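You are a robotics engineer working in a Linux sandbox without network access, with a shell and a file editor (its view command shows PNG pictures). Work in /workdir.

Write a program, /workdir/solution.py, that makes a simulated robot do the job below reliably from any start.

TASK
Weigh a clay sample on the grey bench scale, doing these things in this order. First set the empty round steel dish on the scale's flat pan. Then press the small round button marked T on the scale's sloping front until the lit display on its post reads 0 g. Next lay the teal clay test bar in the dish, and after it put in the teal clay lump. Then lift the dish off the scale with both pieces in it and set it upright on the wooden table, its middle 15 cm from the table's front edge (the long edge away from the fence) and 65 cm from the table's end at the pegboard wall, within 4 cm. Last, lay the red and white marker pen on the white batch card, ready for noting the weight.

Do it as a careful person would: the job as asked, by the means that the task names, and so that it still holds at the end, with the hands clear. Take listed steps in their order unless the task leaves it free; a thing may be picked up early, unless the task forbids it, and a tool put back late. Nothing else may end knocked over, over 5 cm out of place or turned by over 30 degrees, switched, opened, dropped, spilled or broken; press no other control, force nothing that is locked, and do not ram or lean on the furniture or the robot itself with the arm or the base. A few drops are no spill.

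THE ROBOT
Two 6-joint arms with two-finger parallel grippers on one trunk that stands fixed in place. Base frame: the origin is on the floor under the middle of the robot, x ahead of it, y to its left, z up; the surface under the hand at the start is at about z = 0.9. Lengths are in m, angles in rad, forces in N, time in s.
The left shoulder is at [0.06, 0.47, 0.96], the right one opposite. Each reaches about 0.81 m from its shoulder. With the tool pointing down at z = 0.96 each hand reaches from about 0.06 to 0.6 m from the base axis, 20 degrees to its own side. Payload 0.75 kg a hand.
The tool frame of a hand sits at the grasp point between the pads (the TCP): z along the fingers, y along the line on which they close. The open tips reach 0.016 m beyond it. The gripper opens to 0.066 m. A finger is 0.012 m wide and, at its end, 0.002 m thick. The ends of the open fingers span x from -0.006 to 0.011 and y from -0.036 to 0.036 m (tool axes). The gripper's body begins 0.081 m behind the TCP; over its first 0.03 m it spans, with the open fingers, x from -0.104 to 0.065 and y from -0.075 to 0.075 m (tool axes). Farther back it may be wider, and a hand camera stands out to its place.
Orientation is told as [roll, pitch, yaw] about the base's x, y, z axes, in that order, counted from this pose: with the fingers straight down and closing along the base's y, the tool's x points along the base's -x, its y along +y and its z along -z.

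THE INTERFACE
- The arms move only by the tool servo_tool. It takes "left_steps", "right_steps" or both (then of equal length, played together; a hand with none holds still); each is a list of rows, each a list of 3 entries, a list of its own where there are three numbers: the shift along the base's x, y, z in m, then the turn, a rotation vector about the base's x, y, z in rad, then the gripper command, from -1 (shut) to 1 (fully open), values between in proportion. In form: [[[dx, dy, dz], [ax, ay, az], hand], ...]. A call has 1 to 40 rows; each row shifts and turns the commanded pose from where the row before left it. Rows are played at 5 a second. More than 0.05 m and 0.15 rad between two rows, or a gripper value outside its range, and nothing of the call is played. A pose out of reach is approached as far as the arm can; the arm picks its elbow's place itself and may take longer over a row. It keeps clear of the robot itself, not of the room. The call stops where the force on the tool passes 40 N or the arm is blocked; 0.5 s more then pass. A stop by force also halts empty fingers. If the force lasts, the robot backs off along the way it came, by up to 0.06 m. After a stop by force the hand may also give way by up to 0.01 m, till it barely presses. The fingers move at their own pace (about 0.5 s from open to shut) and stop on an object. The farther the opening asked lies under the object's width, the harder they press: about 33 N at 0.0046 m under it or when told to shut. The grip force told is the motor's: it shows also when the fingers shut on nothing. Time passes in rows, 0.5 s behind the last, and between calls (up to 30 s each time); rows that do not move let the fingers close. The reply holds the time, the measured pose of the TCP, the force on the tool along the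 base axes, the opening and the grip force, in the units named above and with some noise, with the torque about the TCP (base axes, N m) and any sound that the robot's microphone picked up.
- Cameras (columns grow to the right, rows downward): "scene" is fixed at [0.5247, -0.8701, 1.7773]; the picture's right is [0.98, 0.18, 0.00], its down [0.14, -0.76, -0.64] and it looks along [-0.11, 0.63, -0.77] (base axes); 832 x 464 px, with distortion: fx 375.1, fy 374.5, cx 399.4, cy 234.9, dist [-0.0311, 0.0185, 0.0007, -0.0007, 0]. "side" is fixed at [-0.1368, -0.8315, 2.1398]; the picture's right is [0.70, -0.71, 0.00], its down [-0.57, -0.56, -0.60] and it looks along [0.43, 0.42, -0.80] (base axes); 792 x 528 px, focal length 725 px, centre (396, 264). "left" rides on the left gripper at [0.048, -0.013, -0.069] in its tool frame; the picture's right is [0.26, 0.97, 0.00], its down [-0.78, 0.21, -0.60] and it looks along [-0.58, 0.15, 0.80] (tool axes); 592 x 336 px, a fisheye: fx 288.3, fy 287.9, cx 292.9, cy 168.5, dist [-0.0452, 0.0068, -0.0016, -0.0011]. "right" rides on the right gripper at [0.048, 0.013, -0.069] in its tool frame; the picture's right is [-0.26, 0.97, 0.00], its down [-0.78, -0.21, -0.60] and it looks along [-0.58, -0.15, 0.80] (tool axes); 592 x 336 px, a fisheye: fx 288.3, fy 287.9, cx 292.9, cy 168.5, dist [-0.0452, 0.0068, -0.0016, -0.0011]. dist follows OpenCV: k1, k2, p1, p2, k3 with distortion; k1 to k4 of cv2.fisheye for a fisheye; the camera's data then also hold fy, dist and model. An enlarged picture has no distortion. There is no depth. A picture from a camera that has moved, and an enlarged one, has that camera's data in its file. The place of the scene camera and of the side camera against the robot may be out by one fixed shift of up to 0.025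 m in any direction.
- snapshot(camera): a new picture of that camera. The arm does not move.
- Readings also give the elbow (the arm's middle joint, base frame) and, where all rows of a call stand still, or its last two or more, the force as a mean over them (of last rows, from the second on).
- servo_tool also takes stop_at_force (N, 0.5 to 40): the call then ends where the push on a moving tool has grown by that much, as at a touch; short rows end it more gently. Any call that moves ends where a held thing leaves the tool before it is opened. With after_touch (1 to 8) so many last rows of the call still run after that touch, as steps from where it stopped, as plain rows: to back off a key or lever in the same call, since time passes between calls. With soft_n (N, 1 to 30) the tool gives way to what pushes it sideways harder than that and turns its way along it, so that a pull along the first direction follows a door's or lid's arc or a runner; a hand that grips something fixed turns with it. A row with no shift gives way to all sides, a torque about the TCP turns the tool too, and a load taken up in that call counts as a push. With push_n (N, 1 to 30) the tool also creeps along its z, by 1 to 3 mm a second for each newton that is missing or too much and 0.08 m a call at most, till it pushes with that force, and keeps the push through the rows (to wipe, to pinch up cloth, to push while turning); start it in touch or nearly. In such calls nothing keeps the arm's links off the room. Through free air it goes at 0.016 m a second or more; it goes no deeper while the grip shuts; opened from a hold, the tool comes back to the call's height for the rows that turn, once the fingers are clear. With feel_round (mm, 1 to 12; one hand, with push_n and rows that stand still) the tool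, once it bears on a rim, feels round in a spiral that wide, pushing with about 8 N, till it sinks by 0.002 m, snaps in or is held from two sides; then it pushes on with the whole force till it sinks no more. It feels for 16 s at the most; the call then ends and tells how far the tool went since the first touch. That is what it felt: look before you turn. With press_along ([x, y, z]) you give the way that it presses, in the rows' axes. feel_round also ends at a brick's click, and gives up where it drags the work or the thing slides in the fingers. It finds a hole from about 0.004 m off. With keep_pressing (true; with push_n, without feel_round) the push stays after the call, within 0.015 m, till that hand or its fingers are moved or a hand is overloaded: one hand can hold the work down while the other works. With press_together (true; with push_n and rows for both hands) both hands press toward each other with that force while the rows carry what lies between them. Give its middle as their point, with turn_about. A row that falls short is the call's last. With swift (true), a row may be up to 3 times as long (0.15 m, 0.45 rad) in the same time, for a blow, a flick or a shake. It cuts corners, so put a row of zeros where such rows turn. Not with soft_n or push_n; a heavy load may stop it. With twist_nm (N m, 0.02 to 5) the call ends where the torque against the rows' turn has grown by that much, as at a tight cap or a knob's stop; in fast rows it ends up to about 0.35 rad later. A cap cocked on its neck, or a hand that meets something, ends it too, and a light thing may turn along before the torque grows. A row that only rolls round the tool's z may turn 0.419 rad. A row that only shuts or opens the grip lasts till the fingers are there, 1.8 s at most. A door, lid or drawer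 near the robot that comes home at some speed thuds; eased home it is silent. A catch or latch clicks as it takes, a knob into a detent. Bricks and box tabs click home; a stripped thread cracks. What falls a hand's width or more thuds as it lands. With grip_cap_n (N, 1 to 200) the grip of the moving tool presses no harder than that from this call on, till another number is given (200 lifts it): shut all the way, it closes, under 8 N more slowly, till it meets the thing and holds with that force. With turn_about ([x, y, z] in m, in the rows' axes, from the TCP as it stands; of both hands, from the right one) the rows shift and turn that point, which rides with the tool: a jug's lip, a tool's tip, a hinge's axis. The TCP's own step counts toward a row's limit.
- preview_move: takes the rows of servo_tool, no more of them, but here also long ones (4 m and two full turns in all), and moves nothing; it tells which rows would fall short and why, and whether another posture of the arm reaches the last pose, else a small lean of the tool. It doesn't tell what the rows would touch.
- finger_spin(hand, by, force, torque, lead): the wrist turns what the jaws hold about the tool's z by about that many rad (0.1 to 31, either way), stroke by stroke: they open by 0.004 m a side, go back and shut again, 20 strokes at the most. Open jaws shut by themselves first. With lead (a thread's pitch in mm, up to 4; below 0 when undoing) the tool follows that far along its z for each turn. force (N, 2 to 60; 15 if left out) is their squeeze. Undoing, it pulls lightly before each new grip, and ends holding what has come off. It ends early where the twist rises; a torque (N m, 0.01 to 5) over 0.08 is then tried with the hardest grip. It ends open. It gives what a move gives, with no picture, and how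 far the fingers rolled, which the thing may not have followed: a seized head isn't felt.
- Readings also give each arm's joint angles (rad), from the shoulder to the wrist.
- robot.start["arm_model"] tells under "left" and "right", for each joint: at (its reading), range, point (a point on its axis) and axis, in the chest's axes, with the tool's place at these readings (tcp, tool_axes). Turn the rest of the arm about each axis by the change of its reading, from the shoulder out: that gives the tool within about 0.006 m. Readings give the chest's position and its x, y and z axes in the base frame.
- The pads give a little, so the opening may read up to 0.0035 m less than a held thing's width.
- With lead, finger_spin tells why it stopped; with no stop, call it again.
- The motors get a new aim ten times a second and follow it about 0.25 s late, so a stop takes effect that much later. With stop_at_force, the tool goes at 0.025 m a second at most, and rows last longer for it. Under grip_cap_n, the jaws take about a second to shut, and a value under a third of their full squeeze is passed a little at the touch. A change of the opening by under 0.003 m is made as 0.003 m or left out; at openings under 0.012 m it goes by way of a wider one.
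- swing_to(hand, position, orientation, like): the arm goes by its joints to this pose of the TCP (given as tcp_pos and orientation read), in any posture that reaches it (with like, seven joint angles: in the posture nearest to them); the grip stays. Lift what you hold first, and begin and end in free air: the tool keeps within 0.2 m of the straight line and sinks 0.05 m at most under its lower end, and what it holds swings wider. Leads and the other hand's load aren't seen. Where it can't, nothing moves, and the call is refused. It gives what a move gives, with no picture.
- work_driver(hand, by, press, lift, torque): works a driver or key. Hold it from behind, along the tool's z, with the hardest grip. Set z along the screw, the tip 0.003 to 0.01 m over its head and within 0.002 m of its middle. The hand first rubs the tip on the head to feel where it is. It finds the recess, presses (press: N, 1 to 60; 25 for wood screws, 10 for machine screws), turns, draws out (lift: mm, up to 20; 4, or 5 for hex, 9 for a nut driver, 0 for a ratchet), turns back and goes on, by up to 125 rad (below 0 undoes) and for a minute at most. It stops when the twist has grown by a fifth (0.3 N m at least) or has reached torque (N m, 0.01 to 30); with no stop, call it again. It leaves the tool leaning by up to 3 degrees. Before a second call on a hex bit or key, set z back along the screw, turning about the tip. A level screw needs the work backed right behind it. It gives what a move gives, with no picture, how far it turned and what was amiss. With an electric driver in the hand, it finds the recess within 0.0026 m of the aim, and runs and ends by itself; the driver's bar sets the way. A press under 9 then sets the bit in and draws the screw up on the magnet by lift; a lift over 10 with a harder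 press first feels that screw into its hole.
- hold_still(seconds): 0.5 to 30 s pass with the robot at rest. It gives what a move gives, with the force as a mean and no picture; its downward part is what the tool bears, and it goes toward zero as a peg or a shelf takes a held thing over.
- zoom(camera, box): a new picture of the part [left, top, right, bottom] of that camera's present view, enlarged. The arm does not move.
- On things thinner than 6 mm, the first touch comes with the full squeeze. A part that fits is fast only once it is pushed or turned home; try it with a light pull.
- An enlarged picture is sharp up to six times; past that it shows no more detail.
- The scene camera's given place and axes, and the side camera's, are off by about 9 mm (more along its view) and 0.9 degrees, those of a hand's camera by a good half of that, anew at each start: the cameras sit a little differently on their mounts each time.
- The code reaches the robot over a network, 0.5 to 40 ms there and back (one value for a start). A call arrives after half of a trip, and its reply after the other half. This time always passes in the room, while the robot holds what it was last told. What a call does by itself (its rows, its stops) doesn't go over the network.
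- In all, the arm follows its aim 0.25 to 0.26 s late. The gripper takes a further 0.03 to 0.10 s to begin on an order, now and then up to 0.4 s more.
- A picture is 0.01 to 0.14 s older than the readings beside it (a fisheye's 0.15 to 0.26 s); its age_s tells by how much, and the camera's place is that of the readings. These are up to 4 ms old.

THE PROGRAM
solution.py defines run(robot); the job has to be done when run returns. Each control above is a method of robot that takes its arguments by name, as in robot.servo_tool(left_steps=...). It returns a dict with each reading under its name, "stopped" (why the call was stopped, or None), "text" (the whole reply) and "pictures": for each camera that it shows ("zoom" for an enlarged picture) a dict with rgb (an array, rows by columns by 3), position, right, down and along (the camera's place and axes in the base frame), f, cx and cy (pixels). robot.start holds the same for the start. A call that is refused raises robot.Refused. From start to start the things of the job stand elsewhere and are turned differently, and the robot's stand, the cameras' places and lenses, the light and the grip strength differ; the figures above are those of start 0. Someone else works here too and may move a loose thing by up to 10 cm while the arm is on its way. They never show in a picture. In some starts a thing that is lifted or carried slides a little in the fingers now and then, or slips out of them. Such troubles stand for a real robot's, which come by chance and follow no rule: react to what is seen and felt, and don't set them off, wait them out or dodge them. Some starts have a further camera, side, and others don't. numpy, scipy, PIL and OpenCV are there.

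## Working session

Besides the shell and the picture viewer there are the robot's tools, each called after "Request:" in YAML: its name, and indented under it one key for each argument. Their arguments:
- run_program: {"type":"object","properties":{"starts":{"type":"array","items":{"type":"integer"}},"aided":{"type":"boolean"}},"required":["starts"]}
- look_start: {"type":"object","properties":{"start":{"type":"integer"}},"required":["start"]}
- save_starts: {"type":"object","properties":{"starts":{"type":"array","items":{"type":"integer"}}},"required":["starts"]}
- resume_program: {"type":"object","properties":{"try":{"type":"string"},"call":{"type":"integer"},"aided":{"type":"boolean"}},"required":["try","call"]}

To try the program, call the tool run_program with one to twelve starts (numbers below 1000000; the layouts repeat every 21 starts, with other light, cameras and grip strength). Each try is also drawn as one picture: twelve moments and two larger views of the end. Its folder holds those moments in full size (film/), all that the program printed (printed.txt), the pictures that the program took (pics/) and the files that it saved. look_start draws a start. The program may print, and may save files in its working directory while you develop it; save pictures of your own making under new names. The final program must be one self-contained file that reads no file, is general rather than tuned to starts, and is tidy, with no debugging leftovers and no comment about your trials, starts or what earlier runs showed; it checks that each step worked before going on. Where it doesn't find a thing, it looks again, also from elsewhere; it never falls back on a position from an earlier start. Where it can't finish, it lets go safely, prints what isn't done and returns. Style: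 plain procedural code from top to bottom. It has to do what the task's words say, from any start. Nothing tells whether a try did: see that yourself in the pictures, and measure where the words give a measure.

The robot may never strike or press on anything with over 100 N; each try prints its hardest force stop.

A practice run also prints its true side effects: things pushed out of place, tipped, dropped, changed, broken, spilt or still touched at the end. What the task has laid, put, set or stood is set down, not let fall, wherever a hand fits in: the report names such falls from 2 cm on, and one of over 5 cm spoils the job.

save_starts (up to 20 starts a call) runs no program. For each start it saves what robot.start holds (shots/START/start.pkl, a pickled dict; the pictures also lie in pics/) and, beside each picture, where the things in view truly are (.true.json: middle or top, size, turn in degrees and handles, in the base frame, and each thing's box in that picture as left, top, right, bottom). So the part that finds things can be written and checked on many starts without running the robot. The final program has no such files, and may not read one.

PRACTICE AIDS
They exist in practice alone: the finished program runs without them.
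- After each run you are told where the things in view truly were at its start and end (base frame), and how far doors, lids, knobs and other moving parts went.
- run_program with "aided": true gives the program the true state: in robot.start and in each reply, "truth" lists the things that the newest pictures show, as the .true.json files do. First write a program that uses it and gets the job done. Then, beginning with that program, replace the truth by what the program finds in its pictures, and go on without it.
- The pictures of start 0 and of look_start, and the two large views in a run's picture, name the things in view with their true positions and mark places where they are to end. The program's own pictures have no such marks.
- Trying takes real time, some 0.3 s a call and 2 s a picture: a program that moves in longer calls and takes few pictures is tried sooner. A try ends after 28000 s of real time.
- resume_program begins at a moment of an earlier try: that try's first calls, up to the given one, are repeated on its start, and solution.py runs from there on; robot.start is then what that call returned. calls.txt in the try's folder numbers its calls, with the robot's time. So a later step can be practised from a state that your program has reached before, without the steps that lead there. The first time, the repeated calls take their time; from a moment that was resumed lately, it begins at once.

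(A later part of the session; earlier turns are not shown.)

```bash
cd /workdir/dev; cat parts/50_clear.py parts/55_find.py
```

```text
# ---------------------------------------------------------------- keeping clear

def hand_balls(opening):
    """Balls (x, y, z, radius) in the tool's frame that cover the fingers, the gripper and the wrist."""
    balls = []
    for side in (-1, 1):
        for z, back, front, radius in [(0.0135, -0.002, 0.008, 0.0025), (0.005, -0.002, 0.009, 0.0035),
                                       (-0.007, -0.004, 0.012, 0.0055), (-0.02, -0.006, 0.015, 0.008),
                                       (-0.035, -0.008, 0.017, 0.0115), (-0.052, -0.011, 0.017, 0.015),
                                       (-0.07, -0.012, 0.012, 0.015)]:
            balls += [(x, side * (opening / 2 + radius), z, radius) for x in (back, (back + front) / 2, front)]
    balls += [(x, y, -0.09, 0.012) for x in (-0.02, 0.02) for y in (-0.065, -0.04, 0.04, 0.065)]
    balls += [(0.052, y, -0.076, 0.015) for y in (-0.013, 0.013)]
    balls += [(x, y, z, 0.016) for x, z in ((-0.097, -0.107), (-0.074, -0.116)) for y in (-0.011, 0.011)]
    balls += [(0, 0, -0.115, 0.04), (0, 0, -0.16, 0.035), (0, 0, -0.2, 0.04)]
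    return np.array(balls)


def box_distance(points, low, high):
    x, y, z = [np.abs(points[..., k] - (low[k] + high[k]) / 2) - (high[k] - low[k]) / 2 for k in range(3)]
    outside = np.sqrt(np.maximum(x, 0) ** 2 + np.maximum(y, 0) ** 2 + np.maximum(z, 0) ** 2)
    return outside + np.minimum(np.maximum(np.maximum(x, y), z), 0)


def scale_distance(scale, points, sunk=0.0):
    """Distance to the scale, with its body counted lower by so much."""
    local = to_scale(scale, points)
    post, display = [box_distance(local, *box) for box in SCALE_BOXES[1:]]
    local = local + sunk * UP
    slope = np.minimum((BUTTON - local) @ BUTTON_AXIS - 0.002, box_distance(local, (-0.12, -0.2, 0), (0.2, 0.2, 0.2)))
    return np.minimum(np.maximum(box_distance(local, *SCALE_BOXES[0]), slope), np.minimum(post, display))


def thing_distance(name, pose, points):
    local = (points - pose[:3]) @ about(2, pose[3])
    rounding = 0.012 if name == "lump" else 0.0
    return box_distance(local, rounding - HALF_SIZE[name], HALF_SIZE[name] - rounding) - rounding


def wall_radius(height):
    return DISH_RIM - (DISH_HEIGHT - height) * np.tan(DISH_SLOPE)


def dish_distance(base, points):
    radius = np.hypot(points[..., 0] - base[0], points[..., 1] - base[1])
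    height = points[..., 2] - base[2]
    level = np.clip(height - (wall_radius(height) - radius) * np.sin(2 * DISH_SLOPE) / 2, 0, DISH_HEIGHT)
    return np.hypot(radius - wall_radius(level), height - level) - 0.0015


def room_distance(world, points, ignore=()):
    """Distance from points to the nearest thing that is known to be there."""
    frame = np.maximum(points[..., 1] - (world["end"] - TABLE_LENGTH - FRAME_GAP), points[..., 2] - FRAME_TOP)
    nearest = np.minimum(world["end"] - points[..., 1], frame)
    if "table" not in ignore:
        nearest = np.minimum(nearest, points[..., 2] - TABLE_Z)
    nearest = np.minimum(nearest, scale_distance(world["scale"], points, 0.015 * ("pan" in ignore)))
    if "dish" not in ignore and world["dish"] is not None:
        nearest = np.minimum(nearest, dish_distance(world["dish"], points))
    for name in ("bar", "lump", "pen"):
        if name not in ignore and world[name] is not None:
            nearest = np.minimum(nearest, thing_distance(name, world[name], points))
    for x, y, radius, height in world["clutter"]:
        aside = np.hypot(points[..., 0] - x, points[..., 1] - y) - radius
        nearest = np.minimum(nearest, np.maximum(aside, points[..., 2] - TABLE_Z - height))
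    return nearest


def ball_clearance(world, tcp, axes, balls, ignore=()):
    points = tcp[..., None, :] + balls[..., :3] @ np.swapaxes(axes, -1, -2)
    return (room_distance(world, points.reshape(-1, 3), ignore).reshape(points.shape[:-1]) - balls[..., 3]).min(-1)


def arm_clearance(world, hand, q, balls, ignore=()):
    """Least gap between the room and the hand's balls or the forearm."""
    tcp, axes, elbow = arm_pose(hand, q)
    wrist = tcp - TOOL_LENGTH * axes[..., 2]
    forearm = elbow[..., None, :] + np.linspace(0.2, 0.85, 4)[:, None] * (wrist - elbow)[..., None, :]
    return np.minimum(ball_clearance(world, tcp, axes, balls, ignore), room_distance(world, forearm).min(-1) - 0.04)


def joint_offsets(world, hand):
    return world["calibration"][CALIBRATION[hand]][:6]


def within_limits(world, hand, q):
    motors = q - joint_offsets(world, hand)
    return ((motors > JOINT_LOW) & (motors < JOINT_HIGH)).all(-1)


def reach(world, hand, tcp, axes):
    """True joint angles for true tool poses, whether the arm can take them, and its stretch."""
    q, stretch = arm_joints(hand, tcp, axes)
    return q, (stretch < WRIST_REACH) & (stretch > 0.2) & within_limits(world, hand, q), stretch


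def beyond(value, start, scale):
    return (np.maximum(value - start, 0) / scale) ** 2


def posture_cost(world, hand, tcp, axes):
    """Joint angles, and a cost that grows towards the arm's limits and is infinite past them."""
    q, possible, stretch = reach(world, hand, tcp, axes)
    cost = beyond(stretch, 0.54, 0.05) + beyond(-stretch, -0.32, 0.08) + beyond(-q[..., 4], -0.75, 0.35)
    cost += beyond(q[..., 4], 1.9, 0.2) + beyond(np.abs(q[..., 3]), 1.0, 0.8) + beyond(np.abs(q[..., 5]), 1.8, 0.9)
    return q, np.where(possible & (stretch < WRIST_REACH - 0.004), cost, np.inf)


def raised(hand, tcp, axes, rise, inward=0.0):
    """The TCP higher up, at first in the fingers' plane, and drawn in by at least what the arm's length demands."""
    closing = axes[..., 1]
    slant = -closing * [1, 1, 0] * closing[..., 2:] / np.maximum(1 - closing[..., 2:] ** 2, 0.5)
    tcp = tcp + rise * UP + min(rise, 0.03) * slant
    wrist = tcp - TOOL_LENGTH * axes[..., 2] - SHOULDER[hand]
    allowed = np.sqrt(np.maximum((WRIST_REACH - 0.001) ** 2 - wrist[..., 2:] ** 2, 0.01))
    outward = wrist * [1, 1, 0]
    return tcp - unit(outward) * np.maximum(np.linalg.norm(outward, axis=-1, keepdims=True) - allowed, inward)


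def leg(hand, start, end, level):
    """A straight path in the joints; if level, changed so that the tool turns about the vertical only."""
    path = np.linspace(start, end, 17)
    if level:
        tcp, axes, _ = arm_pose(hand, path[1:])
        m = axes @ axes[-1].T
        upright = about(2, np.arctan2(m[:, 1, 0] - m[:, 0, 1], m[:, 0, 0] + m[:, 1, 1])) @ axes[-1]
        path[1:] = arm_joints(hand, tcp + TOOL_LENGTH * (upright - axes)[..., 2], upright)[0]
    return path


def keeps_clear(gaps, wanted):
    """Whether a path keeps the wanted gap, leaving out the way off its start and on to its end."""
    part = np.linspace(0, 1, len(gaps))
    needed = np.minimum(min(gaps[0], wanted) + 0.1 * part, min(gaps[-1], wanted) + 0.1 * (1 - part))
    return (gaps >= np.minimum(needed, wanted) - 0.002).all()


def free_path(world, hand, start, end, balls, level):
    """The corners of a clear joint path, by way of raised and drawn-in poses if need be; or None."""
    def eased(q, rise, inward):
        tcp, axes, _ = arm_pose(hand, q)
        q, possible, _ = reach(world, hand, raised(hand, tcp, axes, rise, inward), axes)
        return [q] if possible else []

    routes = [[start, end]]
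    for rise, inward in [(0.04, 0), (0.08, 0.02), (0.12, 0.02), (0.12, 0.07), (0.06, 0.1), (0.17, 0.1), (0.12, 0.18), (0.2, 0.2)]:
        first, last = eased(start, rise, inward), eased(end, rise, inward)
        routes += [[start] + via + [end] for via in (first, last, first + last)]
    if not level:
        home = reach(world, hand, *park_pose(hand))[0]
        routes += [route[:2] + [home] + route[2:] for route in routes if len(route) == 4] + [[start, home, end]]
    paths = [np.concatenate([leg(hand, a, b, level) for a, b in zip(route, route[1:])]) for route in routes]
    gaps = [arm_clearance(world, hand, path, balls) for path in paths]
    for wanted in (0.04, 0.025, 0.012):
        for route, path, gap in zip(routes, paths, gaps):
            smooth = np.abs(np.diff(path, axis=0)).max() < 0.6 and within_limits(world, hand, path[3:]).all()
            if keeps_clear(gap, wanted) and (smooth or not level):
                return route
    return None


def park_pose(hand):
    return SHOULDER[hand] + [0.19, 0.0, 0.18], DOWN


# ---------------------------------------------------------------- finding things in pictures

COLOURS = ("teal", "red", "white", "wood", "foreign")


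def rod(x0, x1, radius):
    angles = np.linspace(0, 2 * np.pi, 12, endpoint=False)
    return np.array([(x, radius * np.cos(a), radius * np.sin(a)) for x in (x0, x1) for a in angles])


def corners(half):
    return np.array(list(itertools.product((-1, 1), repeat=3))) * half


# Each thing as convex parts of one colour, in its own frame.
SHAPES = {"bar": [("teal", corners(HALF_SIZE["bar"]))],
          "lump": [("teal", unit(pose_grid(*[[-1, -0.35, 0.35, 1]] * 3)) * HALF_SIZE["lump"])],
          "pen": [("red", rod(0.019, 0.0675, 0.009)), ("white", rod(-0.057, 0.018, 0.008)),
                  ("red", rod(-0.0675, -0.058, 0.008))],
          "card": [("white", corners(HALF_SIZE["card"]))]}
COVERED_BY = {"lump": "bar", "card": "pen"}


def clear_of_robot(world, picture):
    """The pixels of a picture that the arms do not cover."""
    if "clear" not in picture["cache"]:
        covered = np.zeros(picture["rgb"].shape[:2], np.uint8)
        for hand, motors in picture["arms"].items():
            tcp, axes, elbow = arm_pose(hand, motors + joint_offsets(world, hand))
            balls = picture["balls"][hand]
            centres, radii = tcp + balls[:, :3] @ axes.T, balls[:, 3] + 0.001
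            if hand != picture["camera"]:
                links = outline([[SHOULDER[hand], elbow, tcp - TOOL_LENGTH * axes[:, 2]]], 0.03)[0]
                centres, radii = np.r_[centres, links], np.r_[radii + 0.012, np.full(len(links), 0.06)]
            distances = np.linalg.norm(centres - picture["position"], axis=1)
            for pixel, radius, distance in zip(project(picture, centres), radii, distances):
                if pixel[0] > -999 and distance > radius + 0.014:
                    cv2.circle(covered, (int(pixel[0]), int(pixel[1])), int(picture["f"] * radius / distance), 1, -1)
        picture["cache"]["clear"] = (~shrunk(grown(covered, 9), 7)).astype(np.float32)
    return picture["cache"]["clear"]


def colour_masks(world, picture):
    """One layer for each of COLOURS, judged against the wood as that camera sees it."""
    if "colours" not in picture["cache"]:
        image = cv2.GaussianBlur(picture["rgb"].astype(np.float32), (0, 0), 0.8)
        wood = world["wood"][picture["camera"]]
        warm, purple = np.moveaxis(chroma(image) - wood[:2], -1, 0)
        level = image.mean(-1) / wood[2]
        teal = (warm < -0.2) & (warm > -0.7) & (purple < -0.27 - warm) & (purple < 0.09) & (level > 0.22) & (level < 0.85)
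        red = (purple > 0.35) & (warm > 0.1)
        white = (warm < -0.15) & (purple > 0.04) & (level > 0.85)
        bare = (np.abs(warm) < 0.12) & (np.abs(purple) < 0.08) & (level > 0.4)
        foreign = ((warm < -0.18) & (level < 0.85)) | (level < 0.2) | (np.abs(purple) > 0.25)
        picture["cache"]["colours"] = np.dstack([teal, red, white, bare, foreign]).astype(np.uint8) * 255
    return picture["cache"]["colours"]


def in_sight(world, picture, points):
    """Which points a picture shows well, with nothing known in front of them."""
    eye = picture["position"]
    seen = sample(clear_of_robot(world, picture), project(picture, points)) > 0.5
    if picture["camera"] in SHOULDER:
        seen &= np.linalg.norm(points[..., :2] - eye[:2], axis=-1) < 2.5 * (eye[2] - points[..., 2])
    seen[seen] = ~hidden_by_scale(eye, points[seen], world["scale"], 0.0)
    return seen


def plane_colours(world, picture, grid):
    """The colours that a picture shows on a plane grid, and where it shows the plane at all."""
    seen = in_sight(world, picture, grid)
    if world["dish"] is not None:
        dish = world["dish"]
        at_rim = hit_plane(picture["position"], grid - picture["position"], dish[2] + DISH_HEIGHT)
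        through, inside = [np.linalg.norm(p[..., :2] - dish[:2], axis=-1) for p in (at_rim, grid)]
        seen &= (through < DISH_RIM) == (inside < DISH_FOOT + 0.003)
    masks, pixels = colour_masks(world, picture), project(picture, grid)
    return {name: sample(masks[..., k].copy(), pixels) / np.float32(255) * seen for k, name in enumerate(COLOURS)}, seen


def fused_colours(world, pictures, grid):
    """The share of the pictures that show each colour on a plane grid, and how many see each cell."""
    total, count = {name: 0 for name in COLOURS}, 0
    for picture in pictures:
        colours, seen = plane_colours(world, picture, grid)
        total, count = {name: total[name] + colours[name] for name in COLOURS}, count + seen.astype(np.float32)
    return {name: total[name] / np.maximum(count, 1) for name in COLOURS}, count


def silhouette(points, eye, grid):
    """The cells of a plane grid that a convex body covers as seen from an eye."""
    cells = (hit_plane(eye, points - eye, grid[0, 0, 2]) - grid[0, 0])[:, 1::-1] / (grid[1, 0, 0] - grid[0, 0, 0])
    mask = np.zeros(grid.shape[:2], np.uint8)
    cv2.fillConvexPoly(mask, cv2.convexHull(np.round(cells * 16).astype(np.int32)), 1, shift=4)
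    return mask


def fit_shape(world, pictures, name, pose):
    """Fits a thing's silhouettes near a guess. Gives its pose, their overlap and the share seen of it."""
    size = HALF_SIZE[name][0] + 0.05
    grid = plane_grid(pose[:2] - size, pose[:2] + size, 0.001, pose[2])
    views = []
    for picture in pictures:
        colours, seen = plane_colours(world, picture, grid)
        eye = picture["position"]
        if name in COVERED_BY and world[COVERED_BY[name]] is not None:
            cover = np.concatenate([part for _, part in SHAPES[COVERED_BY[name]]])
            seen &= ~grown(silhouette(posed(world[COVERED_BY[name]], cover), eye, grid), 7)
        if seen.mean() > 0.2:
            views.append((eye, seen, [(colours[colour] * seen, part) for colour, part in SHAPES[name]]))
    gains = [(eye, (2 * hits - seen).astype(np.float32), part) for eye, seen, parts in views for hits, part in parts]

    def score(poses):
        return np.array([sum(cv2.sumElems(gain * silhouette(posed(p, part), eye, grid))[0] for eye, gain, part in gains)
                         for p in poses])

    if not views:
        return pose, 0.0, 0.0
    pose, _ = best_near(score, pose, [0.004, 0.004, 0, 0.4 if name == "lump" else 0.12], 5)
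    common, either, share = 0, 1, 0
    for eye, seen, parts in views:
        masks = [silhouette(posed(pose, part), eye, grid) > 0 for _, part in parts]
        whole = np.any(masks, 0)
        around = grown(whole, 21) & ~grown(whole, 5)
        share = max(share, seen[whole].mean())
        common += np.array([hits[mask].sum() for (hits, _), mask in zip(parts, masks)])
        either += np.array([seen[mask].sum() for mask in masks]) + parts[0][0][around].sum()
    return pose, (common / either)[:2].min(), share


def shape_guesses(world, pictures, name, low, high, floor):
    """The likeliest poses of a thing that lies at a height within a rectangle, by its footprint."""
    step = 0.003
    grid = plane_grid(np.array(low) - 0.06, np.array(high) + 0.06, step, floor + HALF_SIZE[name][2])
    colours, count = fused_colours(world, pictures, grid)
    known = np.minimum(count, 1)
    patch, above = plane_grid((-0.09, -0.09), (0.091, 0.091), step, 0.0), 1e3 * UP
    yaws = np.radians([0] if name == "lump" else np.arange(0, 360 if name == "pen" else 180, 12))
    scores = []
    for yaw in yaws:
        masks = [silhouette(part @ about(2, yaw).T, above, patch).astype(np.float32) for _, part in SHAPES[name]]
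        whole = np.any(masks, 0)
        ring = (grown(whole, 11) & ~grown(whole, 5)).astype(np.float32)
        score = sum(cv2.filter2D(2 * colours[colour] - known, -1, mask) for (colour, _), mask in zip(SHAPES[name], masks))
        scores.append((score - 0.5 * cv2.filter2D(colours[SHAPES[name][0][0]], -1, ring)) / whole.sum())
    score = np.where(((grid[..., :2] >= low) & (grid[..., :2] <= high)).all(-1), np.max(scores, 0), -1)
    if name == "lump" and world["bar"] is not None:
        score[thing_distance("bar", world["bar"], grid) < 0.008] = -1
    guesses = []
    while score.max() > -0.1 and score.max() != 0 and len(guesses) < 3:
        cell = np.unravel_index(score.argmax(), score.shape)
        guesses.append(np.r_[grid[cell], yaws[np.argmax([s[cell] for s in scores])]])
        score[np.linalg.norm(grid - grid[cell], axis=-1) < 0.05] = -1
    return guesses


def search_areas(world, name, near=None, radius=0.0):
    """Rectangles, with their heights, of the table, the pan and the dish in which a thing may lie."""
    pan = from_scale(world["scale"], [0, 0, PAN_TOP])
    areas = [(np.array([world["front"], world["end"] - TABLE_LENGTH]) + 0.01,
              np.array([world["front"] + TABLE_DEPTH - 0.03, world["end"] - 0.07]), TABLE_Z)]
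    if name != "card":
        areas.append((pan[:2] - [0.11, 0.15], pan[:2] + [0.11, 0.15], pan[2]))
    if name in ("bar", "lump") and world["dish"] is not None:
        areas.append((world["dish"][:2] - 0.05, world["dish"][:2] + 0.05, world["dish"][2] + DISH_FLOOR))
    if near is not None:
        areas = [(np.maximum(low, near[:2] - radius), np.minimum(high, near[:2] + radius), z) for low, high, z in areas]
    return [(low, high, z) for low, high, z in areas if (low < high).all()]


def over_dish(world, point):
    return world["dish"] is not None and np.linalg.norm(point[:2] - world["dish"][:2]) < DISH_FOOT - 0.008


def in_dish(world, name):
    return world[name] is not None and over_dish(world, world[name])


def find_shape(world, pictures, name, near, radius):
    """The pose (x, y, z, yaw) of the bar, lump, pen or card, or None."""
    found = []
    for low, high, floor in search_areas(world, name, near, radius):
        dish_floor = world["dish"] is not None and floor == world["dish"][2] + DISH_FLOOR
        for guess in shape_guesses(world, pictures, name, low, high, floor):
            if scale_distance(world["scale"], guess[:3]) > 0 and over_dish(world, guess) == dish_floor:
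                sharp = sorted(pictures, key=lambda p: np.linalg.norm(p["position"] - guess[:3]) / p["f"])
                sharp = [p for p in sharp if in_sight(world, p, posed(guess, corners(HALF_SIZE[name]) / 2)).mean() > 0.4]
                found.append(fit_shape(world, sharp[:3], name, guess))
    found = [(overlap, pose) for pose, overlap, share in found if overlap > 0.55 and share > 0.55]
    return max(found, key=lambda f: f[0])[1] if found else None


def dish_score(world, pictures, bases, width):
    """How well the circles of the rim and the floor lie on edges, for many places of the dish."""
    angles = np.linspace(0, 2 * np.pi, 32 if len(bases) > 500 else 90, endpoint=False)
    outward = np.stack([np.cos(angles), np.sin(angles), 0 * angles], 1)
    circles = np.r_[DISH_RIM * outward + DISH_HEIGHT * UP, DISH_FOOT * outward[::2] + 0.001 * UP]
    tangents = np.cross(UP, np.r_[outward, outward[::2]])
    total, count = np.zeros(len(bases)), np.zeros(len(bases))
    for picture in pictures:
        shown = np.flatnonzero(in_picture(picture, project(picture, bases), -0.3 * picture["f"]))
        if picture["camera"] in SHOULDER:
            shown = shown[np.linalg.norm(bases[shown] - picture["position"], axis=1) < 0.5]
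        if len(shown):
            points = bases[shown, None] + circles
            distance = np.median(np.linalg.norm(bases[shown] - picture["position"], axis=1))
            blur = np.clip(np.round(width * picture["f"] / distance), 1, 5)
            seen = in_sight(world, picture, points)
            total[shown] += (edge_fit(picture, points, tangents, blur) * seen).mean(-1)
            count[shown] += seen.mean(-1)
    return total / (np.maximum(count, 0.6) + 1e-9)


def find_dish(world, pictures, near, radius):
    """The middle of the upright dish's base, or None."""
    found = []
    for low, high, floor in search_areas(world, "dish", near, radius):
        bases = plane_grid(low, high, 0.007, floor).reshape(-1, 3)
        bases = bases[scale_distance(world["scale"], bases + 0.06 * UP) > 0.05]
        scores = dish_score(world, pictures, bases, 0.004) if len(bases) else []
        for _ in range(4 if len(bases) else 0):
            base = bases[scores.argmax()]
            scores[np.linalg.norm(bases - base, axis=1) < 0.02] = -1
            for width in (0.002, 0.0008):
                base, fit = best_near(lambda b: dish_score(world, pictures, b, width), base, [width, width, 0], 2)
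            found.append((fit, base))
    fit, base = max(found, key=lambda f: f[0], default=(0, None))
    return base if fit > 0.27 else None


def table_edges(world, pictures):
    """The x of the table's front edge and the y of its end at the wall; None where not seen."""
    grid = plane_grid((0.08, -0.6), (0.85, 1.25), 0.003, TABLE_Z)
    edges = []
    for axis, inward, span in ((0, 1, (0.1, 0.45)), (1, -1, (0.5, 1.2))):
        places = grid[:, 0, 0] if axis == 0 else grid[0, :, 1]
        step, count = np.zeros(len(places)), np.zeros(len(places))
        for picture in pictures:
            colours, seen = plane_colours(world, picture, grid)
            wood, seen = np.moveaxis(colours["wood"], axis, 0), np.moveaxis(seen, axis, 0)
            over_table = (inward * (picture["position"][axis] - places) > 0)[:, None]
            for gap in (1, 2, 4, 8):
                both = np.roll(seen, gap, 0) & np.roll(seen, -gap, 0)
                weight = both * np.where(over_table, 1.0, 0.2)
                step += (inward * (np.roll(wood, -gap, 0) - np.roll(wood, gap, 0)) * weight).sum(1)
                count += weight.sum(1)
        score = np.where((places > span[0]) & (places < span[1]), step / (count + 200), 0)
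        edges.append(places[score.argmax()] if score.max() > 0.2 else None)
    return edges


def find_clutter(world, pictures):
    """Circles and heights (x, y, radius, height) round whatever else stands on the table."""
    low, high, _ = search_areas(world, "card")[0]
    grid = plane_grid(low + 0.02, high, 0.004, TABLE_Z + 0.025)
    colours, count = fused_colours(world, pictures, grid)
    other = shrunk(grown(colours["foreign"] > 0.6, 5), 5) & (room_distance(dict(world, clutter=[]), grid, ["table"]) > 0.035)
    if world["dish"] is not None:
        other &= np.linalg.norm(grid - world["dish"], axis=-1) > DISH_RIM
    contours, _ = cv2.findContours(shrunk(other, 4).astype(np.uint8), cv2.RETR_EXTERNAL, cv2.CHAIN_APPROX_NONE)
    circles = [cv2.minEnclosingCircle(contour) for contour in contours if cv2.contourArea(contour) > 12]
    return [(*grid[int(row), int(column), :2], min(0.004 * radius + 0.012, 0.08), 0.085) for (column, row), radius in circles]
```

```bash
cd /workdir/dev; cat parts/60_move.py parts/70_survey.py
```

```text
# ---------------------------------------------------------------- moving and looking

def true_joints(world, hand):
    return read_joints(world["reply"], hand) + joint_offsets(world, hand)


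def true_pose(world, hand):
    return arm_pose(hand, true_joints(world, hand))[:2]


def grip_value(opening):
    return float(np.clip(2 * opening / OPEN - 1, -1, 1))


def send(world, hand, rows, **options):
    """Plays rows in as many calls as they need; gives the reason if one was stopped."""
    for first in range(0, len(rows), 40):
        world["reply"] = world["robot"].servo_tool(**{hand + "_steps": rows[first:first + 40]}, **options)
        if world["reply"]["stopped"]:
            return world["reply"]["stopped"]
    return None


def follow(world, hand, path, speed):
    """Moves along a path of true joint angles from where the arm is, with a soft start and stop."""
    motors = path - joint_offsets(world, hand)
    tcp, axes, _ = arm_pose(hand, motors)
    shifts = np.linalg.norm(np.diff(tcp, axis=0), axis=1)
    turns = np.linalg.norm(turn_vector(axes[1:] @ np.swapaxes(axes[:-1], 1, 2)), axis=1)
    swings = np.abs(np.diff(motors, axis=0)).max(1)
    length = np.r_[0, np.cumsum(np.maximum(shifts, np.maximum(turns, swings) / 4) + 1e-9)]
    count = int(np.ceil(length[-1] / (0.2 * speed))) + 2
    pace = np.minimum(np.minimum(np.arange(1, count + 1), np.arange(count, 0, -1)), 3)
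    places = np.r_[0, np.cumsum(pace)] / pace.sum() * length[-1]
    tcp, axes, _ = arm_pose(hand, np.stack([np.interp(places, length, joint) for joint in motors.T], 1))
    turns = turn_vector(axes[1:] @ np.swapaxes(axes[:-1], 1, 2))
    grip = grip_value(world["opening"][hand])
    return send(world, hand, [[s.tolist(), t.tolist(), grip] for s, t in zip(np.diff(tcp, axis=0), turns)])


def straight(world, hand, tcp, axes, speed=0.06):
    """Moves the tool straight from where it is to a pose near by."""
    here, facing = true_pose(world, hand)
    part = np.linspace(0, 1, 9)[:, None]
    path, _ = arm_joints(hand, here + part * (tcp - here), turn(part * turn_vector(axes @ facing.T)) @ facing)
    return follow(world, hand, np.unwrap(path, axis=0), speed)


def settle(world, hand, tcp, axes, within=0.002, rounds=4):
    """Takes out what the soft joints have left of the way to a pose."""
    for _ in range(rounds):
        here, facing = true_pose(world, hand)
        if np.linalg.norm(tcp - here) < within and np.linalg.norm(turn_vector(axes @ facing.T)) < 12 * within:
            break
        stopped = straight(world, hand, tcp, axes)
        if stopped:
            return stopped
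    return None


def vertical(world, hand, tcp, axes, rises):
    """Moves the tool through the given heights over a pose."""
    path = [arm_joints(hand, raised(hand, tcp, axes, rise), axes)[0] for rise in rises]
    return follow(world, hand, np.unwrap([true_joints(world, hand)] + path, axis=0), 0.05)


def press_on(world, hand, way, force):
    """Lets the tool creep along a direction till it pushes with that force."""
    still = [[0, 0, 0], [0, 0, 0], grip_value(world["opening"][hand])]
    return send(world, hand, [still] * 22, push_n=force, press_along=unit(way).tolist())


def has_load(world, hand):
    """Whether the shut fingers hold something; after a stop they first get the time to close."""
    if world["reply"]["stopped"]:
        set_fingers(world, hand, 0.0)
    return world["reply"][hand + "_width"] > 0.0012


def travel(world, hand, tcp, axes, level=False):
    """Takes the hand, and what it holds, to a pose by a clear way; tells whether it got there."""
    end, possible, _ = reach(world, hand, tcp, axes)
    load = world["load"][hand]
    balls = hand_balls(world["opening"][hand]) if load is None else load
    for speed in np.array([1, 0.5, 0.3]) * (0.14 if load is None else 0.1):
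        route = free_path(world, hand, true_joints(world, hand), end, balls, level) if possible else None
        if route is None or (load is not None and not has_load(world, hand)):
            return False
        if not any(follow(world, hand, leg(hand, true_joints(world, hand), q, level), speed) for q in route[1:]):
            return True
    return False


def park(world, hands):
    """Brings hands back to their rest, out of the way of the other arm and of the cameras."""
    for hand in hands:
        if np.linalg.norm(true_pose(world, hand)[0] - park_pose(hand)[0]) > 0.05:
            travel(world, hand, *park_pose(hand))


def other(hand):
    return [name for name in SHOULDER if name != hand]


def set_fingers(world, hand, opening, **options):
    world["opening"][hand] = opening
    return send(world, hand, [[[0, 0, 0], [0, 0, 0], grip_value(opening)]], **options)


def open_fingers(world, hand, opening):
    """Sets the empty fingers, at the hand's rest if there is no room for that where they are."""
    if opening != world["opening"][hand]:
        if arm_clearance(world, hand, true_joints(world, hand), hand_balls(opening)) < 0.006:
            park(world, [hand])
        set_fingers(world, hand, opening)


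def tagged(world, picture, camera):
    """A picture with its camera's name, told place and arm readings, and corrected."""
    arms = {hand: read_joints(world["reply"], hand) for hand in SHOULDER}
    balls = {hand: hand_balls(world["reply"][hand + "_width"]) if load is None else load for hand, load in world["load"].items()}
    told = (np.array(picture["position"]), camera_axes(picture))
    picture = dict(picture, camera=camera, told=told, joints=arms.get(camera), arms=arms, balls=balls, cache={})
    return corrected(picture, world["calibration"])


def snapshot(world, camera):
    """A new picture, taken once the arms have come to rest."""
    world["reply"] = world["robot"].hold_still(seconds=0.7)
    return tagged(world, world["robot"].snapshot(camera=camera)["pictures"][camera], camera)


def fixed_pictures(world):
    return [snapshot(world, camera) for camera in world["robot"].start["pictures"] if camera not in SHOULDER]


# ---------------------------------------------------------------- first look round

# Per pose: distance from the shoulder, y away from the scale, height, and heading (away from the
# scale), tilt and roll of the tool in degrees.
SURVEY_POSES = [(0.33, 0.30, 1.15, 0, 0, 0), (0.40, 0.38, 1.08, 0, -10, -75), (0.60, 0.38, 1.05, 0, 35, -70),
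                (0.46, 0.42, 1.07, -70, 25, 0), (0.54, 0.33, 1.04, 0, 15, 0), (0.65, 0.34, 1.04, 0, 42, 60),
                (0.45, 0.28, 1.07, 0, 0, 80), (0.44, 0.38, 1.09, 70, 25, 20)]


def survey_pictures(world, hand, poses):
    """Hand pictures of the bare table on that hand's side of the scale, from unlike postures."""
    side = np.sign(SHOULDER[hand][1])
    pictures = []
    park(world, other(hand))
    open_fingers(world, hand, OPEN)
    for distance, away, z, heading, tilt, roll in poses:
        dy = np.clip(world["scale"][1] + side * away - SHOULDER[hand][1], -0.8 * distance, 0.8 * distance)
        dx = np.sqrt(distance ** 2 - dy ** 2)
        tcp = np.array([SHOULDER[hand][0] + dx, SHOULDER[hand][1] + dy, z])
        axes = tool_axes(np.arctan2(dy, dx) + side * np.radians(heading), np.radians(tilt), side * np.radians(roll))
        q, possible, _ = reach(world, hand, tcp, axes)
        if possible and arm_clearance(world, hand, q, hand_balls(OPEN)) > 0.03 and travel(world, hand, tcp, axes):
            pictures.append(snapshot(world, hand))
    return pictures


def look_at(world, hand, point, direction, distance):
    """A list of one hand picture of a point, seen in about that direction; empty if no pose allows it."""
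    axes = tool_axes(*pose_grid(YAWS, np.radians(np.arange(0, 76, 15)), YAWS[::2]).T)
    along = axes @ unit(np.array([-0.58, 0.15 * np.sign(SHOULDER[hand][1]), 0.8]))
    tcp = point - distance * along - axes @ [0.048, 0.0, -0.069]
    q, cost = posture_cost(world, hand, tcp, axes)
    cost += 12 * (1 - along @ direction) + 0.25 * np.abs(q - true_joints(world, hand)).sum(-1)
    best = np.argsort(cost)[:300]
    best = best[(cost[best] < 12) & (arm_clearance(world, hand, q[best], hand_balls(OPEN)) > 0.06)]
    park(world, other(hand))
    open_fingers(world, hand, OPEN)
    for k in best[:3]:
        if travel(world, hand, tcp[k], axes[k]):
            return [snapshot(world, hand)]
    return []


def find(world, name, pictures, near=None, radius=0.14):
    """Finds a thing in pictures and notes its place, or that this is unknown; tells whether it did."""
    if name == "dish":
        world[name] = find_dish(world, pictures, near, radius)
    else:
        world[name] = find_shape(world, pictures, name, near, radius)
    if world[name] is not None:
        world["last"][name] = world[name]
    return world[name] is not None


def locate(world, name):
    """Makes sure that a thing's place is known: looks where it last was, then over the whole table."""
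    if world[name] is not None:
        return True
    last = world["last"].get(name)
    if last is not None:
        hand = min(SHOULDER, key=lambda h: np.linalg.norm(last[:3] - SHOULDER[h]))
        pictures = []
        for direction, distance in (([0, 0, -1], 0.24), ([0.3, 0.4, -1], 0.3), ([0.3, -0.4, -1], 0.3)):
            pictures += look_at(world, hand, last[:3], unit(np.array(direction)), distance)
            if pictures and find(world, name, pictures, last, 0.15):
                return True
    park(world, SHOULDER)
    pictures = fixed_pictures(world)
    for hand in SHOULDER:
        pictures += survey_pictures(world, hand, SURVEY_POSES[::2])
        if find(world, name, pictures):
            return True
    return False


def learn_table(world, pictures):
    """Notes the wood's colour for each camera and the table's edges; tells whether these were seen."""
    for camera in {p["camera"] for p in pictures}:
        colours = [np.r_[p["cache"]["wood"]] for p in pictures if p["camera"] == camera and p["cache"].get("wood")]
        if not colours:
            return False
        world["wood"][camera] = np.median(colours, 0)
    front, end = table_edges(world, pictures)
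    if front is not None and end is not None:
        world["front"], world["end"] = front, end
    return front is not None and end is not None


def first_look(world):
    """Finds the scale and the table roughly, in the fixed cameras; tells whether it did."""
    fixed = fixed_pictures(world)
    world["scale"], fit = max((search_scale(p) for p in fixed), key=lambda f: f[1])
    world["clutter"] = [(0.6, 0.0, 2.0, 0.075)]
    for picture in fixed:
        table_wood(picture, world["scale"], 3.0)
    return fit > 0.15 and learn_table(world, fixed)


def look_round(world):
    """Calibrates arms and cameras, and finds the scale, the table's edges and the things on it."""
    if not any(first_look(world) for _ in range(3)):
        return False
    near = []
    for aside in (0.0, 0.07):
        for hand in SHOULDER:
            near += survey_pictures(world, hand, np.add(SURVEY_POSES, [0, aside, 0, 0, 0, 0]))
        park(world, SHOULDER)
        fixed = fixed_pictures(world)
        world["calibration"], agreeing = calibrate(fixed, near, world["scale"])
        if min(agreeing[hand] for hand in SHOULDER) >= 5:
            break
    else:
        return False
    fixed, near = [[corrected(p, world["calibration"]) for p in group] for group in (fixed, near)]
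    world["scale"], _ = refine_scale(fixed, world["scale"], 0.008)
    if not learn_table(world, fixed + near):
        return False
    for name in THINGS:
        find(world, name, fixed + near)
    world["clutter"] = find_clutter(world, fixed + near)
    return True
```

```bash
cd /workdir/dev; cat parts/80_plan.py
```

```text
# ---------------------------------------------------------------- choosing grips and places

HOP_COST = 2.0

# Per thing: the openings to take it and to let it go, the squeeze and the push to set it down (N),
# how far it may have slid in the fingers, and for its grips the tool's tilts and cants (degrees),
# the offsets along it and the fingertips' gaps over what it stands on.
HANDLING = {"dish": dict(take=0.03, release=0.026, squeeze=200, push=5, slide=0.032,
                         tilts=(-44, -36, -27, -15, 0, 15, 27, 36, 44), offsets=(0,), gaps=(DISH_FLOOR + 0.003,)),
            "bar": dict(take=0.05, release=0.04, squeeze=15, push=2, slide=0.018,
                        tilts=(0, 15, 27, 36, 43), offsets=(-0.024, -0.012, 0), gaps=(0.004, 0.011),
                        cants=(-25, -17, -9, 0, 9, 17, 25)),
            "lump": dict(take=0.066, release=0.048, squeeze=15, push=2, slide=0.018,
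                         tilts=(0, 15, 27, 36, 43), offsets=(0,), gaps=(0.003,)),
            "pen": dict(take=0.036, release=0.032, squeeze=25, push=2, slide=0.03,
                        tilts=(0, 15, 27, 36, 43), offsets=(-0.045, -0.03, -0.015, 0), gaps=(0.002,),
                        cants=(-17, -12, -6, 0, 6, 12, 17))}
RISE = 0.065


def thing_balls(name):
    """Balls (x, y, z, radius) in a thing's own frame that mark its extent."""
    if name == "dish":
        centres = np.r_[0.06 * RING + 0.008 * UP, 0.067 * RING[::2] + 0.034 * UP, 0.03 * RING[::4] + 0.008 * UP]
        return np.c_[centres, np.full(len(centres), 0.008)]
    if name == "lump":
        return np.array([[0, 0, 0.004, 0.021]])
    centres = pose_grid(np.linspace(-1, 1, 5), (-1, 1), (-1, 1)) * (HALF_SIZE[name] - 0.002)
    return np.c_[centres, np.full(len(centres), 0.002)]


def grip_table(name):
    """The ways to hold a thing: TCP and tool axes in its frame, balls round hand and thing, and cost."""
    how, grips = HANDLING[name], []
    floor, top = (0, DISH_HEIGHT) if name == "dish" else np.array([-1, 1]) * HALF_SIZE[name][2]
    for tilt, roll, offset, gap in itertools.product(np.radians(how["tilts"]), (0, np.pi), how["offsets"], how["gaps"]):
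        axes = tool_axes(0, tilt, roll)
        z = floor + gap + 0.005 * abs(np.sin(tilt))
        tip = np.array([offset + 0.5 * (top - z) * np.tan(tilt), 0, z])
        if name == "dish":
            axes = about(0, -DISH_SLOPE) @ axes
            tip[1] = wall_radius(z) - tip[0] ** 2 / (4 * DISH_FOOT)
        tcp = tip - axes @ FINGER_TIP
        body, thing = hand_balls(0.0), thing_balls(name)
        body = body[body[:, 2] < -0.06]
        if (tcp[2] + body[:, :3] @ axes[2] - body[:, 3]).min() > floor + 0.005:
            load = np.c_[(thing[:, :3] - tcp) @ axes, thing[:, 3]]
            grips.append(dict(tcp=tcp, axes=axes, take=np.r_[hand_balls(how["take"]), load],
                              release=np.r_[hand_balls(how["release"]), load],
                              cost=(tilt / 0.6) ** 2 + (offset / 0.025) ** 2 + 150 * gap))
    return {key: np.array([grip[key] for grip in grips]) for key in grips[0]}


def grip_pose(grips, poses):
    """TCP and tool axes for a grip, or a table of them, on a thing at poses (x, y, z, yaw, cant)."""
    frames = about(2, poses[..., 3]) @ about(0, poses[..., 4])
    return poses[..., :3] + rotate(frames, grips["tcp"]), frames @ grips["axes"]


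def with_contents(world, name):
    return [name] + [piece for piece in ("bar", "lump") if name == "dish" and in_dish(world, piece)]


def without(world, name):
    """The world as it is while a thing, and what lies in it, is in the hand."""
    return dict(world, **dict.fromkeys(with_contents(world, name)))


def gap_cost(gaps):
    return np.where(gaps > 0.001, beyond(-gaps, -0.012, 0.008), np.inf)


def grip_costs(world, hand, grips, poses, phase):
    """The cost of each grip (columns) on a thing at each pose (rows), the way down to it included."""
    tcp, axes = grip_pose(grips, poses[:, None])
    _, cost = posture_cost(world, hand, tcp, axes)
    for rise in (0, 0.025, 0.045, RISE):
        cells = np.argwhere(np.isfinite(cost))
        for part in np.array_split(cells, len(cells) // 2000 + 1):
            at = tuple(part.T)
            q, possible, _ = reach(world, hand, raised(hand, tcp[at], axes[at], rise), axes[at])
            gaps = arm_clearance(world, hand, q, grips[phase][at[1]], ("table", "pan"))
            cost[at] += np.where(possible, gap_cost(gaps) / 2, np.inf)
    return cost


def with_yaws(places, yaws):
    return np.array([[*place[:3], yaw, 0] for place in places for yaw in yaws])


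def holds(world, name):
    """The poses, alike by a thing's symmetry, in which it can be taken, and the cost of each."""
    if name == "dish":
        return with_yaws([world[name]], YAWS), contents_cost(world)
    if name == "lump":
        return with_yaws([world[name]], world[name][3] + YAWS), 0.6 * np.sin(2 * YAWS[:, None]) ** 2 + np.sin(YAWS[:, None]) ** 2
    cants = np.radians(HANDLING[name]["cants"])
    higher = np.maximum(np.abs(np.sin(cants)) * HANDLING[name]["take"] / 2 - 0.002, 0)
    poses = with_yaws([world[name]], world[name][3] + YAWS[::12])[:, None] + np.c_[higher[:, None] * UP, 0 * cants, cants]
    return poses.reshape(-1, 5), np.tile((cants / 0.15) ** 2, 2)[:, None]


def contents_cost(world):
    """The cost of each grip (columns) round the dish's rim (rows) for how near the fingers come to the clay."""
    grips = grip_table("dish")
    tcp, axes = grip_pose(grips, with_yaws([world["dish"]], YAWS)[:, None])
    points = tcp[..., None, :] + hand_balls(HANDLING["dish"]["take"])[:, :3] @ np.swapaxes(axes, -1, -2)
    gaps = np.full(tcp.shape[:2], 1.0)
    for name in ("bar", "lump"):
        if in_dish(world, name):
            gaps = np.minimum(gaps, (thing_distance(name, world[name], points) - hand_balls(0.0)[:, 3]).min(-1))
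    return gap_cost(gaps)


def goal_place(world):
    return np.array([world["front"] + GOAL_FROM_FRONT, world["end"] - GOAL_FROM_END, TABLE_Z])


def dish_spots(world):
    """Where the dish is and where it may stand: on the pan, at its goal, or on the table between the arms."""
    pan = from_scale(world["scale"], pose_grid((-0.04, -0.02, 0), np.linspace(-0.075, 0.075, 7), [PAN_TOP]))
    goal = goal_place(world) + np.r_[[[0, 0, 0]], 0.018 * RING[::3]]
    table = pose_grid(world["front"] + np.arange(0.09, 0.26, 0.03), world["scale"][1] + np.arange(-0.3, 0.4, 0.03), [TABLE_Z])
    table = table[np.all([np.linalg.norm(table - shoulder, axis=1) < 0.76 for shoulder in SHOULDER.values()], 0)]
    table = table[ball_clearance(without(world, "dish"), table, np.eye(3), thing_balls("dish"), ["table"]) > 0.02]
    spots = np.r_[[world["dish"]], pan, goal, table]
    costs = {hand: grip_costs(without(world, "dish"), hand, grip_table("dish"), with_yaws(spots, YAWS), "take")
             .reshape(len(spots), len(YAWS), -1) for hand in SHOULDER}
    return spots, costs


def dish_routes(costs, blocked, finish):
    """The cost to go from each spot (rows) and turn (columns) of the dish, in hops by either hand."""
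    index = np.arange(len(YAWS))
    to_go = finish[:, None] + 0.0 * index
    own = blocked + grip_table("dish")["cost"] + HOP_COST
    for cost in list(costs.values()) * 3:
        arrive = (cost[:, None] + to_go[:, index - index[:, None], None]).min((0, 2))
        to_go = np.minimum(to_go, (cost[:, (index + index[:, None]) % len(index)] + own + arrive).min((2, 3)))
    return to_go


def goal_cost(world, spots):
    off = np.linalg.norm(spots - goal_place(world), axis=1)
    return np.where(off < 0.02, 1.5 * (off / 0.018) ** 2, np.inf)


def loaded(world, yaw):
    """The world as it will be with the bar on one side of the dish and the lump on the other."""
    floor = world["dish"] + DISH_FLOOR * UP
    return dict(world, **{name: np.r_[floor + about(2, yaw) @ [0, aside, HALF_SIZE[name][2]], yaw]
                          for name, aside in (("bar", 0.011), ("lump", -0.033))})


def transfer_cost(world, name, targets, extra):
    """The least cost of taking a thing to each target with one hand."""
    grips, (origins, own), rest = grip_table(name), holds(world, name), without(world, name)
    best = np.full(len(targets), np.inf)
    for hand in SHOULDER:
        take = (grip_costs(rest, hand, grips, origins, "take") + own).min(0) + grips["cost"]
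        if np.isfinite(take).any():
            best = np.minimum(best, (take + grip_costs(rest, hand, grips, targets, "release")).min(1))
    return best + extra


def on_pan(world, bases):
    x, y, z = np.moveaxis(to_scale(world["scale"], bases), -1, 0)
    return (z > 0.05) & (np.abs(x) < 0.052) & (np.abs(y) < 0.092)


def pan_cost(world, spots, costs):
    """For the spots on the pan: how hard it is to fill the dish there and to take it to its goal."""
    onward = dish_routes(costs, contents_cost(loaded(world, 0.0)), goal_cost(world, spots)).min(1)
    cost = np.full(len(spots), np.inf)
    for k in np.flatnonzero(on_pan(world, spots)):
        future = dict(world, dish=spots[k])
        filling = 0.0 if world["bar"] is None else transfer_cost(future, "bar", *bar_places(future, 0.0)).min()
        off_middle = ((to_scale(world["scale"], spots[k])[:2] / [0.04, 0.07]) ** 2).sum()
        cost[k] = min(onward[k], 30) + 2 * min(filling, 30) + 0.7 * off_middle
    return cost


def dish_targets(spots, to_go):
    """All spots in all turns, with the cost to go from there for each place of the grip on the rim."""
    index = np.arange(len(YAWS))
    return with_yaws(spots, YAWS), np.swapaxes(to_go[:, index - index[:, None]], 0, 1).reshape(len(index), -1)


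def goal_targets(world):
    spots, costs = dish_spots(world)
    return dish_targets(spots, dish_routes(costs, contents_cost(world), goal_cost(world, spots)))


def with_hovering(targets, cost):
    """Adds the same targets a little higher, at a cost, for where the fingers do not fit in lower."""
    heights = np.array([0, 0.007, 0.014])
    raised_targets = targets + heights[:, None, None] * [0, 0, 1, 0, 0]
    return raised_targets.reshape(-1, 5), (cost + 400 * heights[:, None] + np.zeros(len(targets))).ravel()


def lump_targets(world):
    """The roomiest places in the dish, in all turns."""
    places = np.concatenate([radius * RING for radius in (0.027, 0.033, 0.039)])
    places = world["dish"] + places + (DISH_FLOOR + HALF_SIZE["lump"][2]) * UP
    room = room_distance(without(world, "lump"), places, ("table", "pan"))
    return with_hovering(with_yaws(places[np.argsort(-room)[:8]], YAWS), 0.0)


def bar_places(world, cost):
    poses = np.concatenate([with_yaws([loaded(world, yaw)["bar"]], yaw + YAWS[::12]) for yaw in YAWS])
    return with_hovering(poses, np.repeat(cost + 0 * YAWS, 2))


def bar_targets(world):
    """Places at one side of the dish that leave room for the lump, and for the fingers on the rim."""
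    spots, costs = dish_spots(world)
    cost = np.minimum(dish_routes(costs, contents_cost(loaded(world, 0.0)), goal_cost(world, spots))[0], 30)
    if world["lump"] is not None and not in_dish(world, "lump"):
        futures = [dict(loaded(world, yaw), lump=world["lump"]) for yaw in YAWS]
        cost += [min(transfer_cost(w, "lump", *lump_targets(w)).min(), 30) for w in futures]
    return bar_places(world, cost)


def pen_targets(world):
    """Places on the card, best in its middle and along it."""
    offsets = pose_grid(np.linspace(-0.036, 0.036, 5), np.linspace(-0.02, 0.02, 5), [0.001 + HALF_SIZE["pen"][2]])
    cost = 2 * ((offsets[:, :2] / [0.036, 0.02]) ** 2).sum(1)[:, None] + 2 * np.sin(YAWS) ** 2
    return with_yaws(posed(world["card"], offsets), world["card"][3] + YAWS), cost.ravel()


def carry_path(world, hand, grip, origin, target, level):
    ends = [reach(world, hand, raised(hand, tcp, axes, RISE), axes)[0]
            for tcp, axes in (grip_pose(grip, origin), grip_pose(grip, target))]
    return free_path(world, hand, *ends, grip["release"], level)


def choose_move(world, name, targets, extra):
    """The best hand, grip, pose to take the thing in and target, with a clear way between; or None."""
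    grips, (origins, own), rest = grip_table(name), holds(world, name), without(world, name)
    extra = np.broadcast_to(extra, (len(origins), len(targets)))
    totals = []
    for hand in SHOULDER:
        q = [reach(world, hand, *grip_pose(grips, poses[:, None]))[0][..., 5] for poses in (origins, targets)]
        take = grip_costs(rest, hand, grips, origins, "take") + own + grips["cost"]
        release = grip_costs(rest, hand, grips, targets, "release") if np.isfinite(take).any() else 0.0
        totals.append(take[:, None] + release + extra[..., None] + 0.15 * np.abs(q[0][:, None] - q[1]))
    totals = np.array(totals)
    for _ in range(25):
        h, o, t, g = np.unravel_index(totals.argmin(), totals.shape)
        if np.isinf(totals[h, o, t, g]):
            break
        hand, grip = list(SHOULDER)[h], {key: values[g] for key, values in grips.items()}
        if carry_path(rest, hand, grip, origins[o], targets[t], name == "dish"):
            return hand, grip, origins[o], targets[t]
        totals[h, o, np.abs(targets[:, 3] - targets[t, 3]) < 0.01, g] = np.inf
    return None
```

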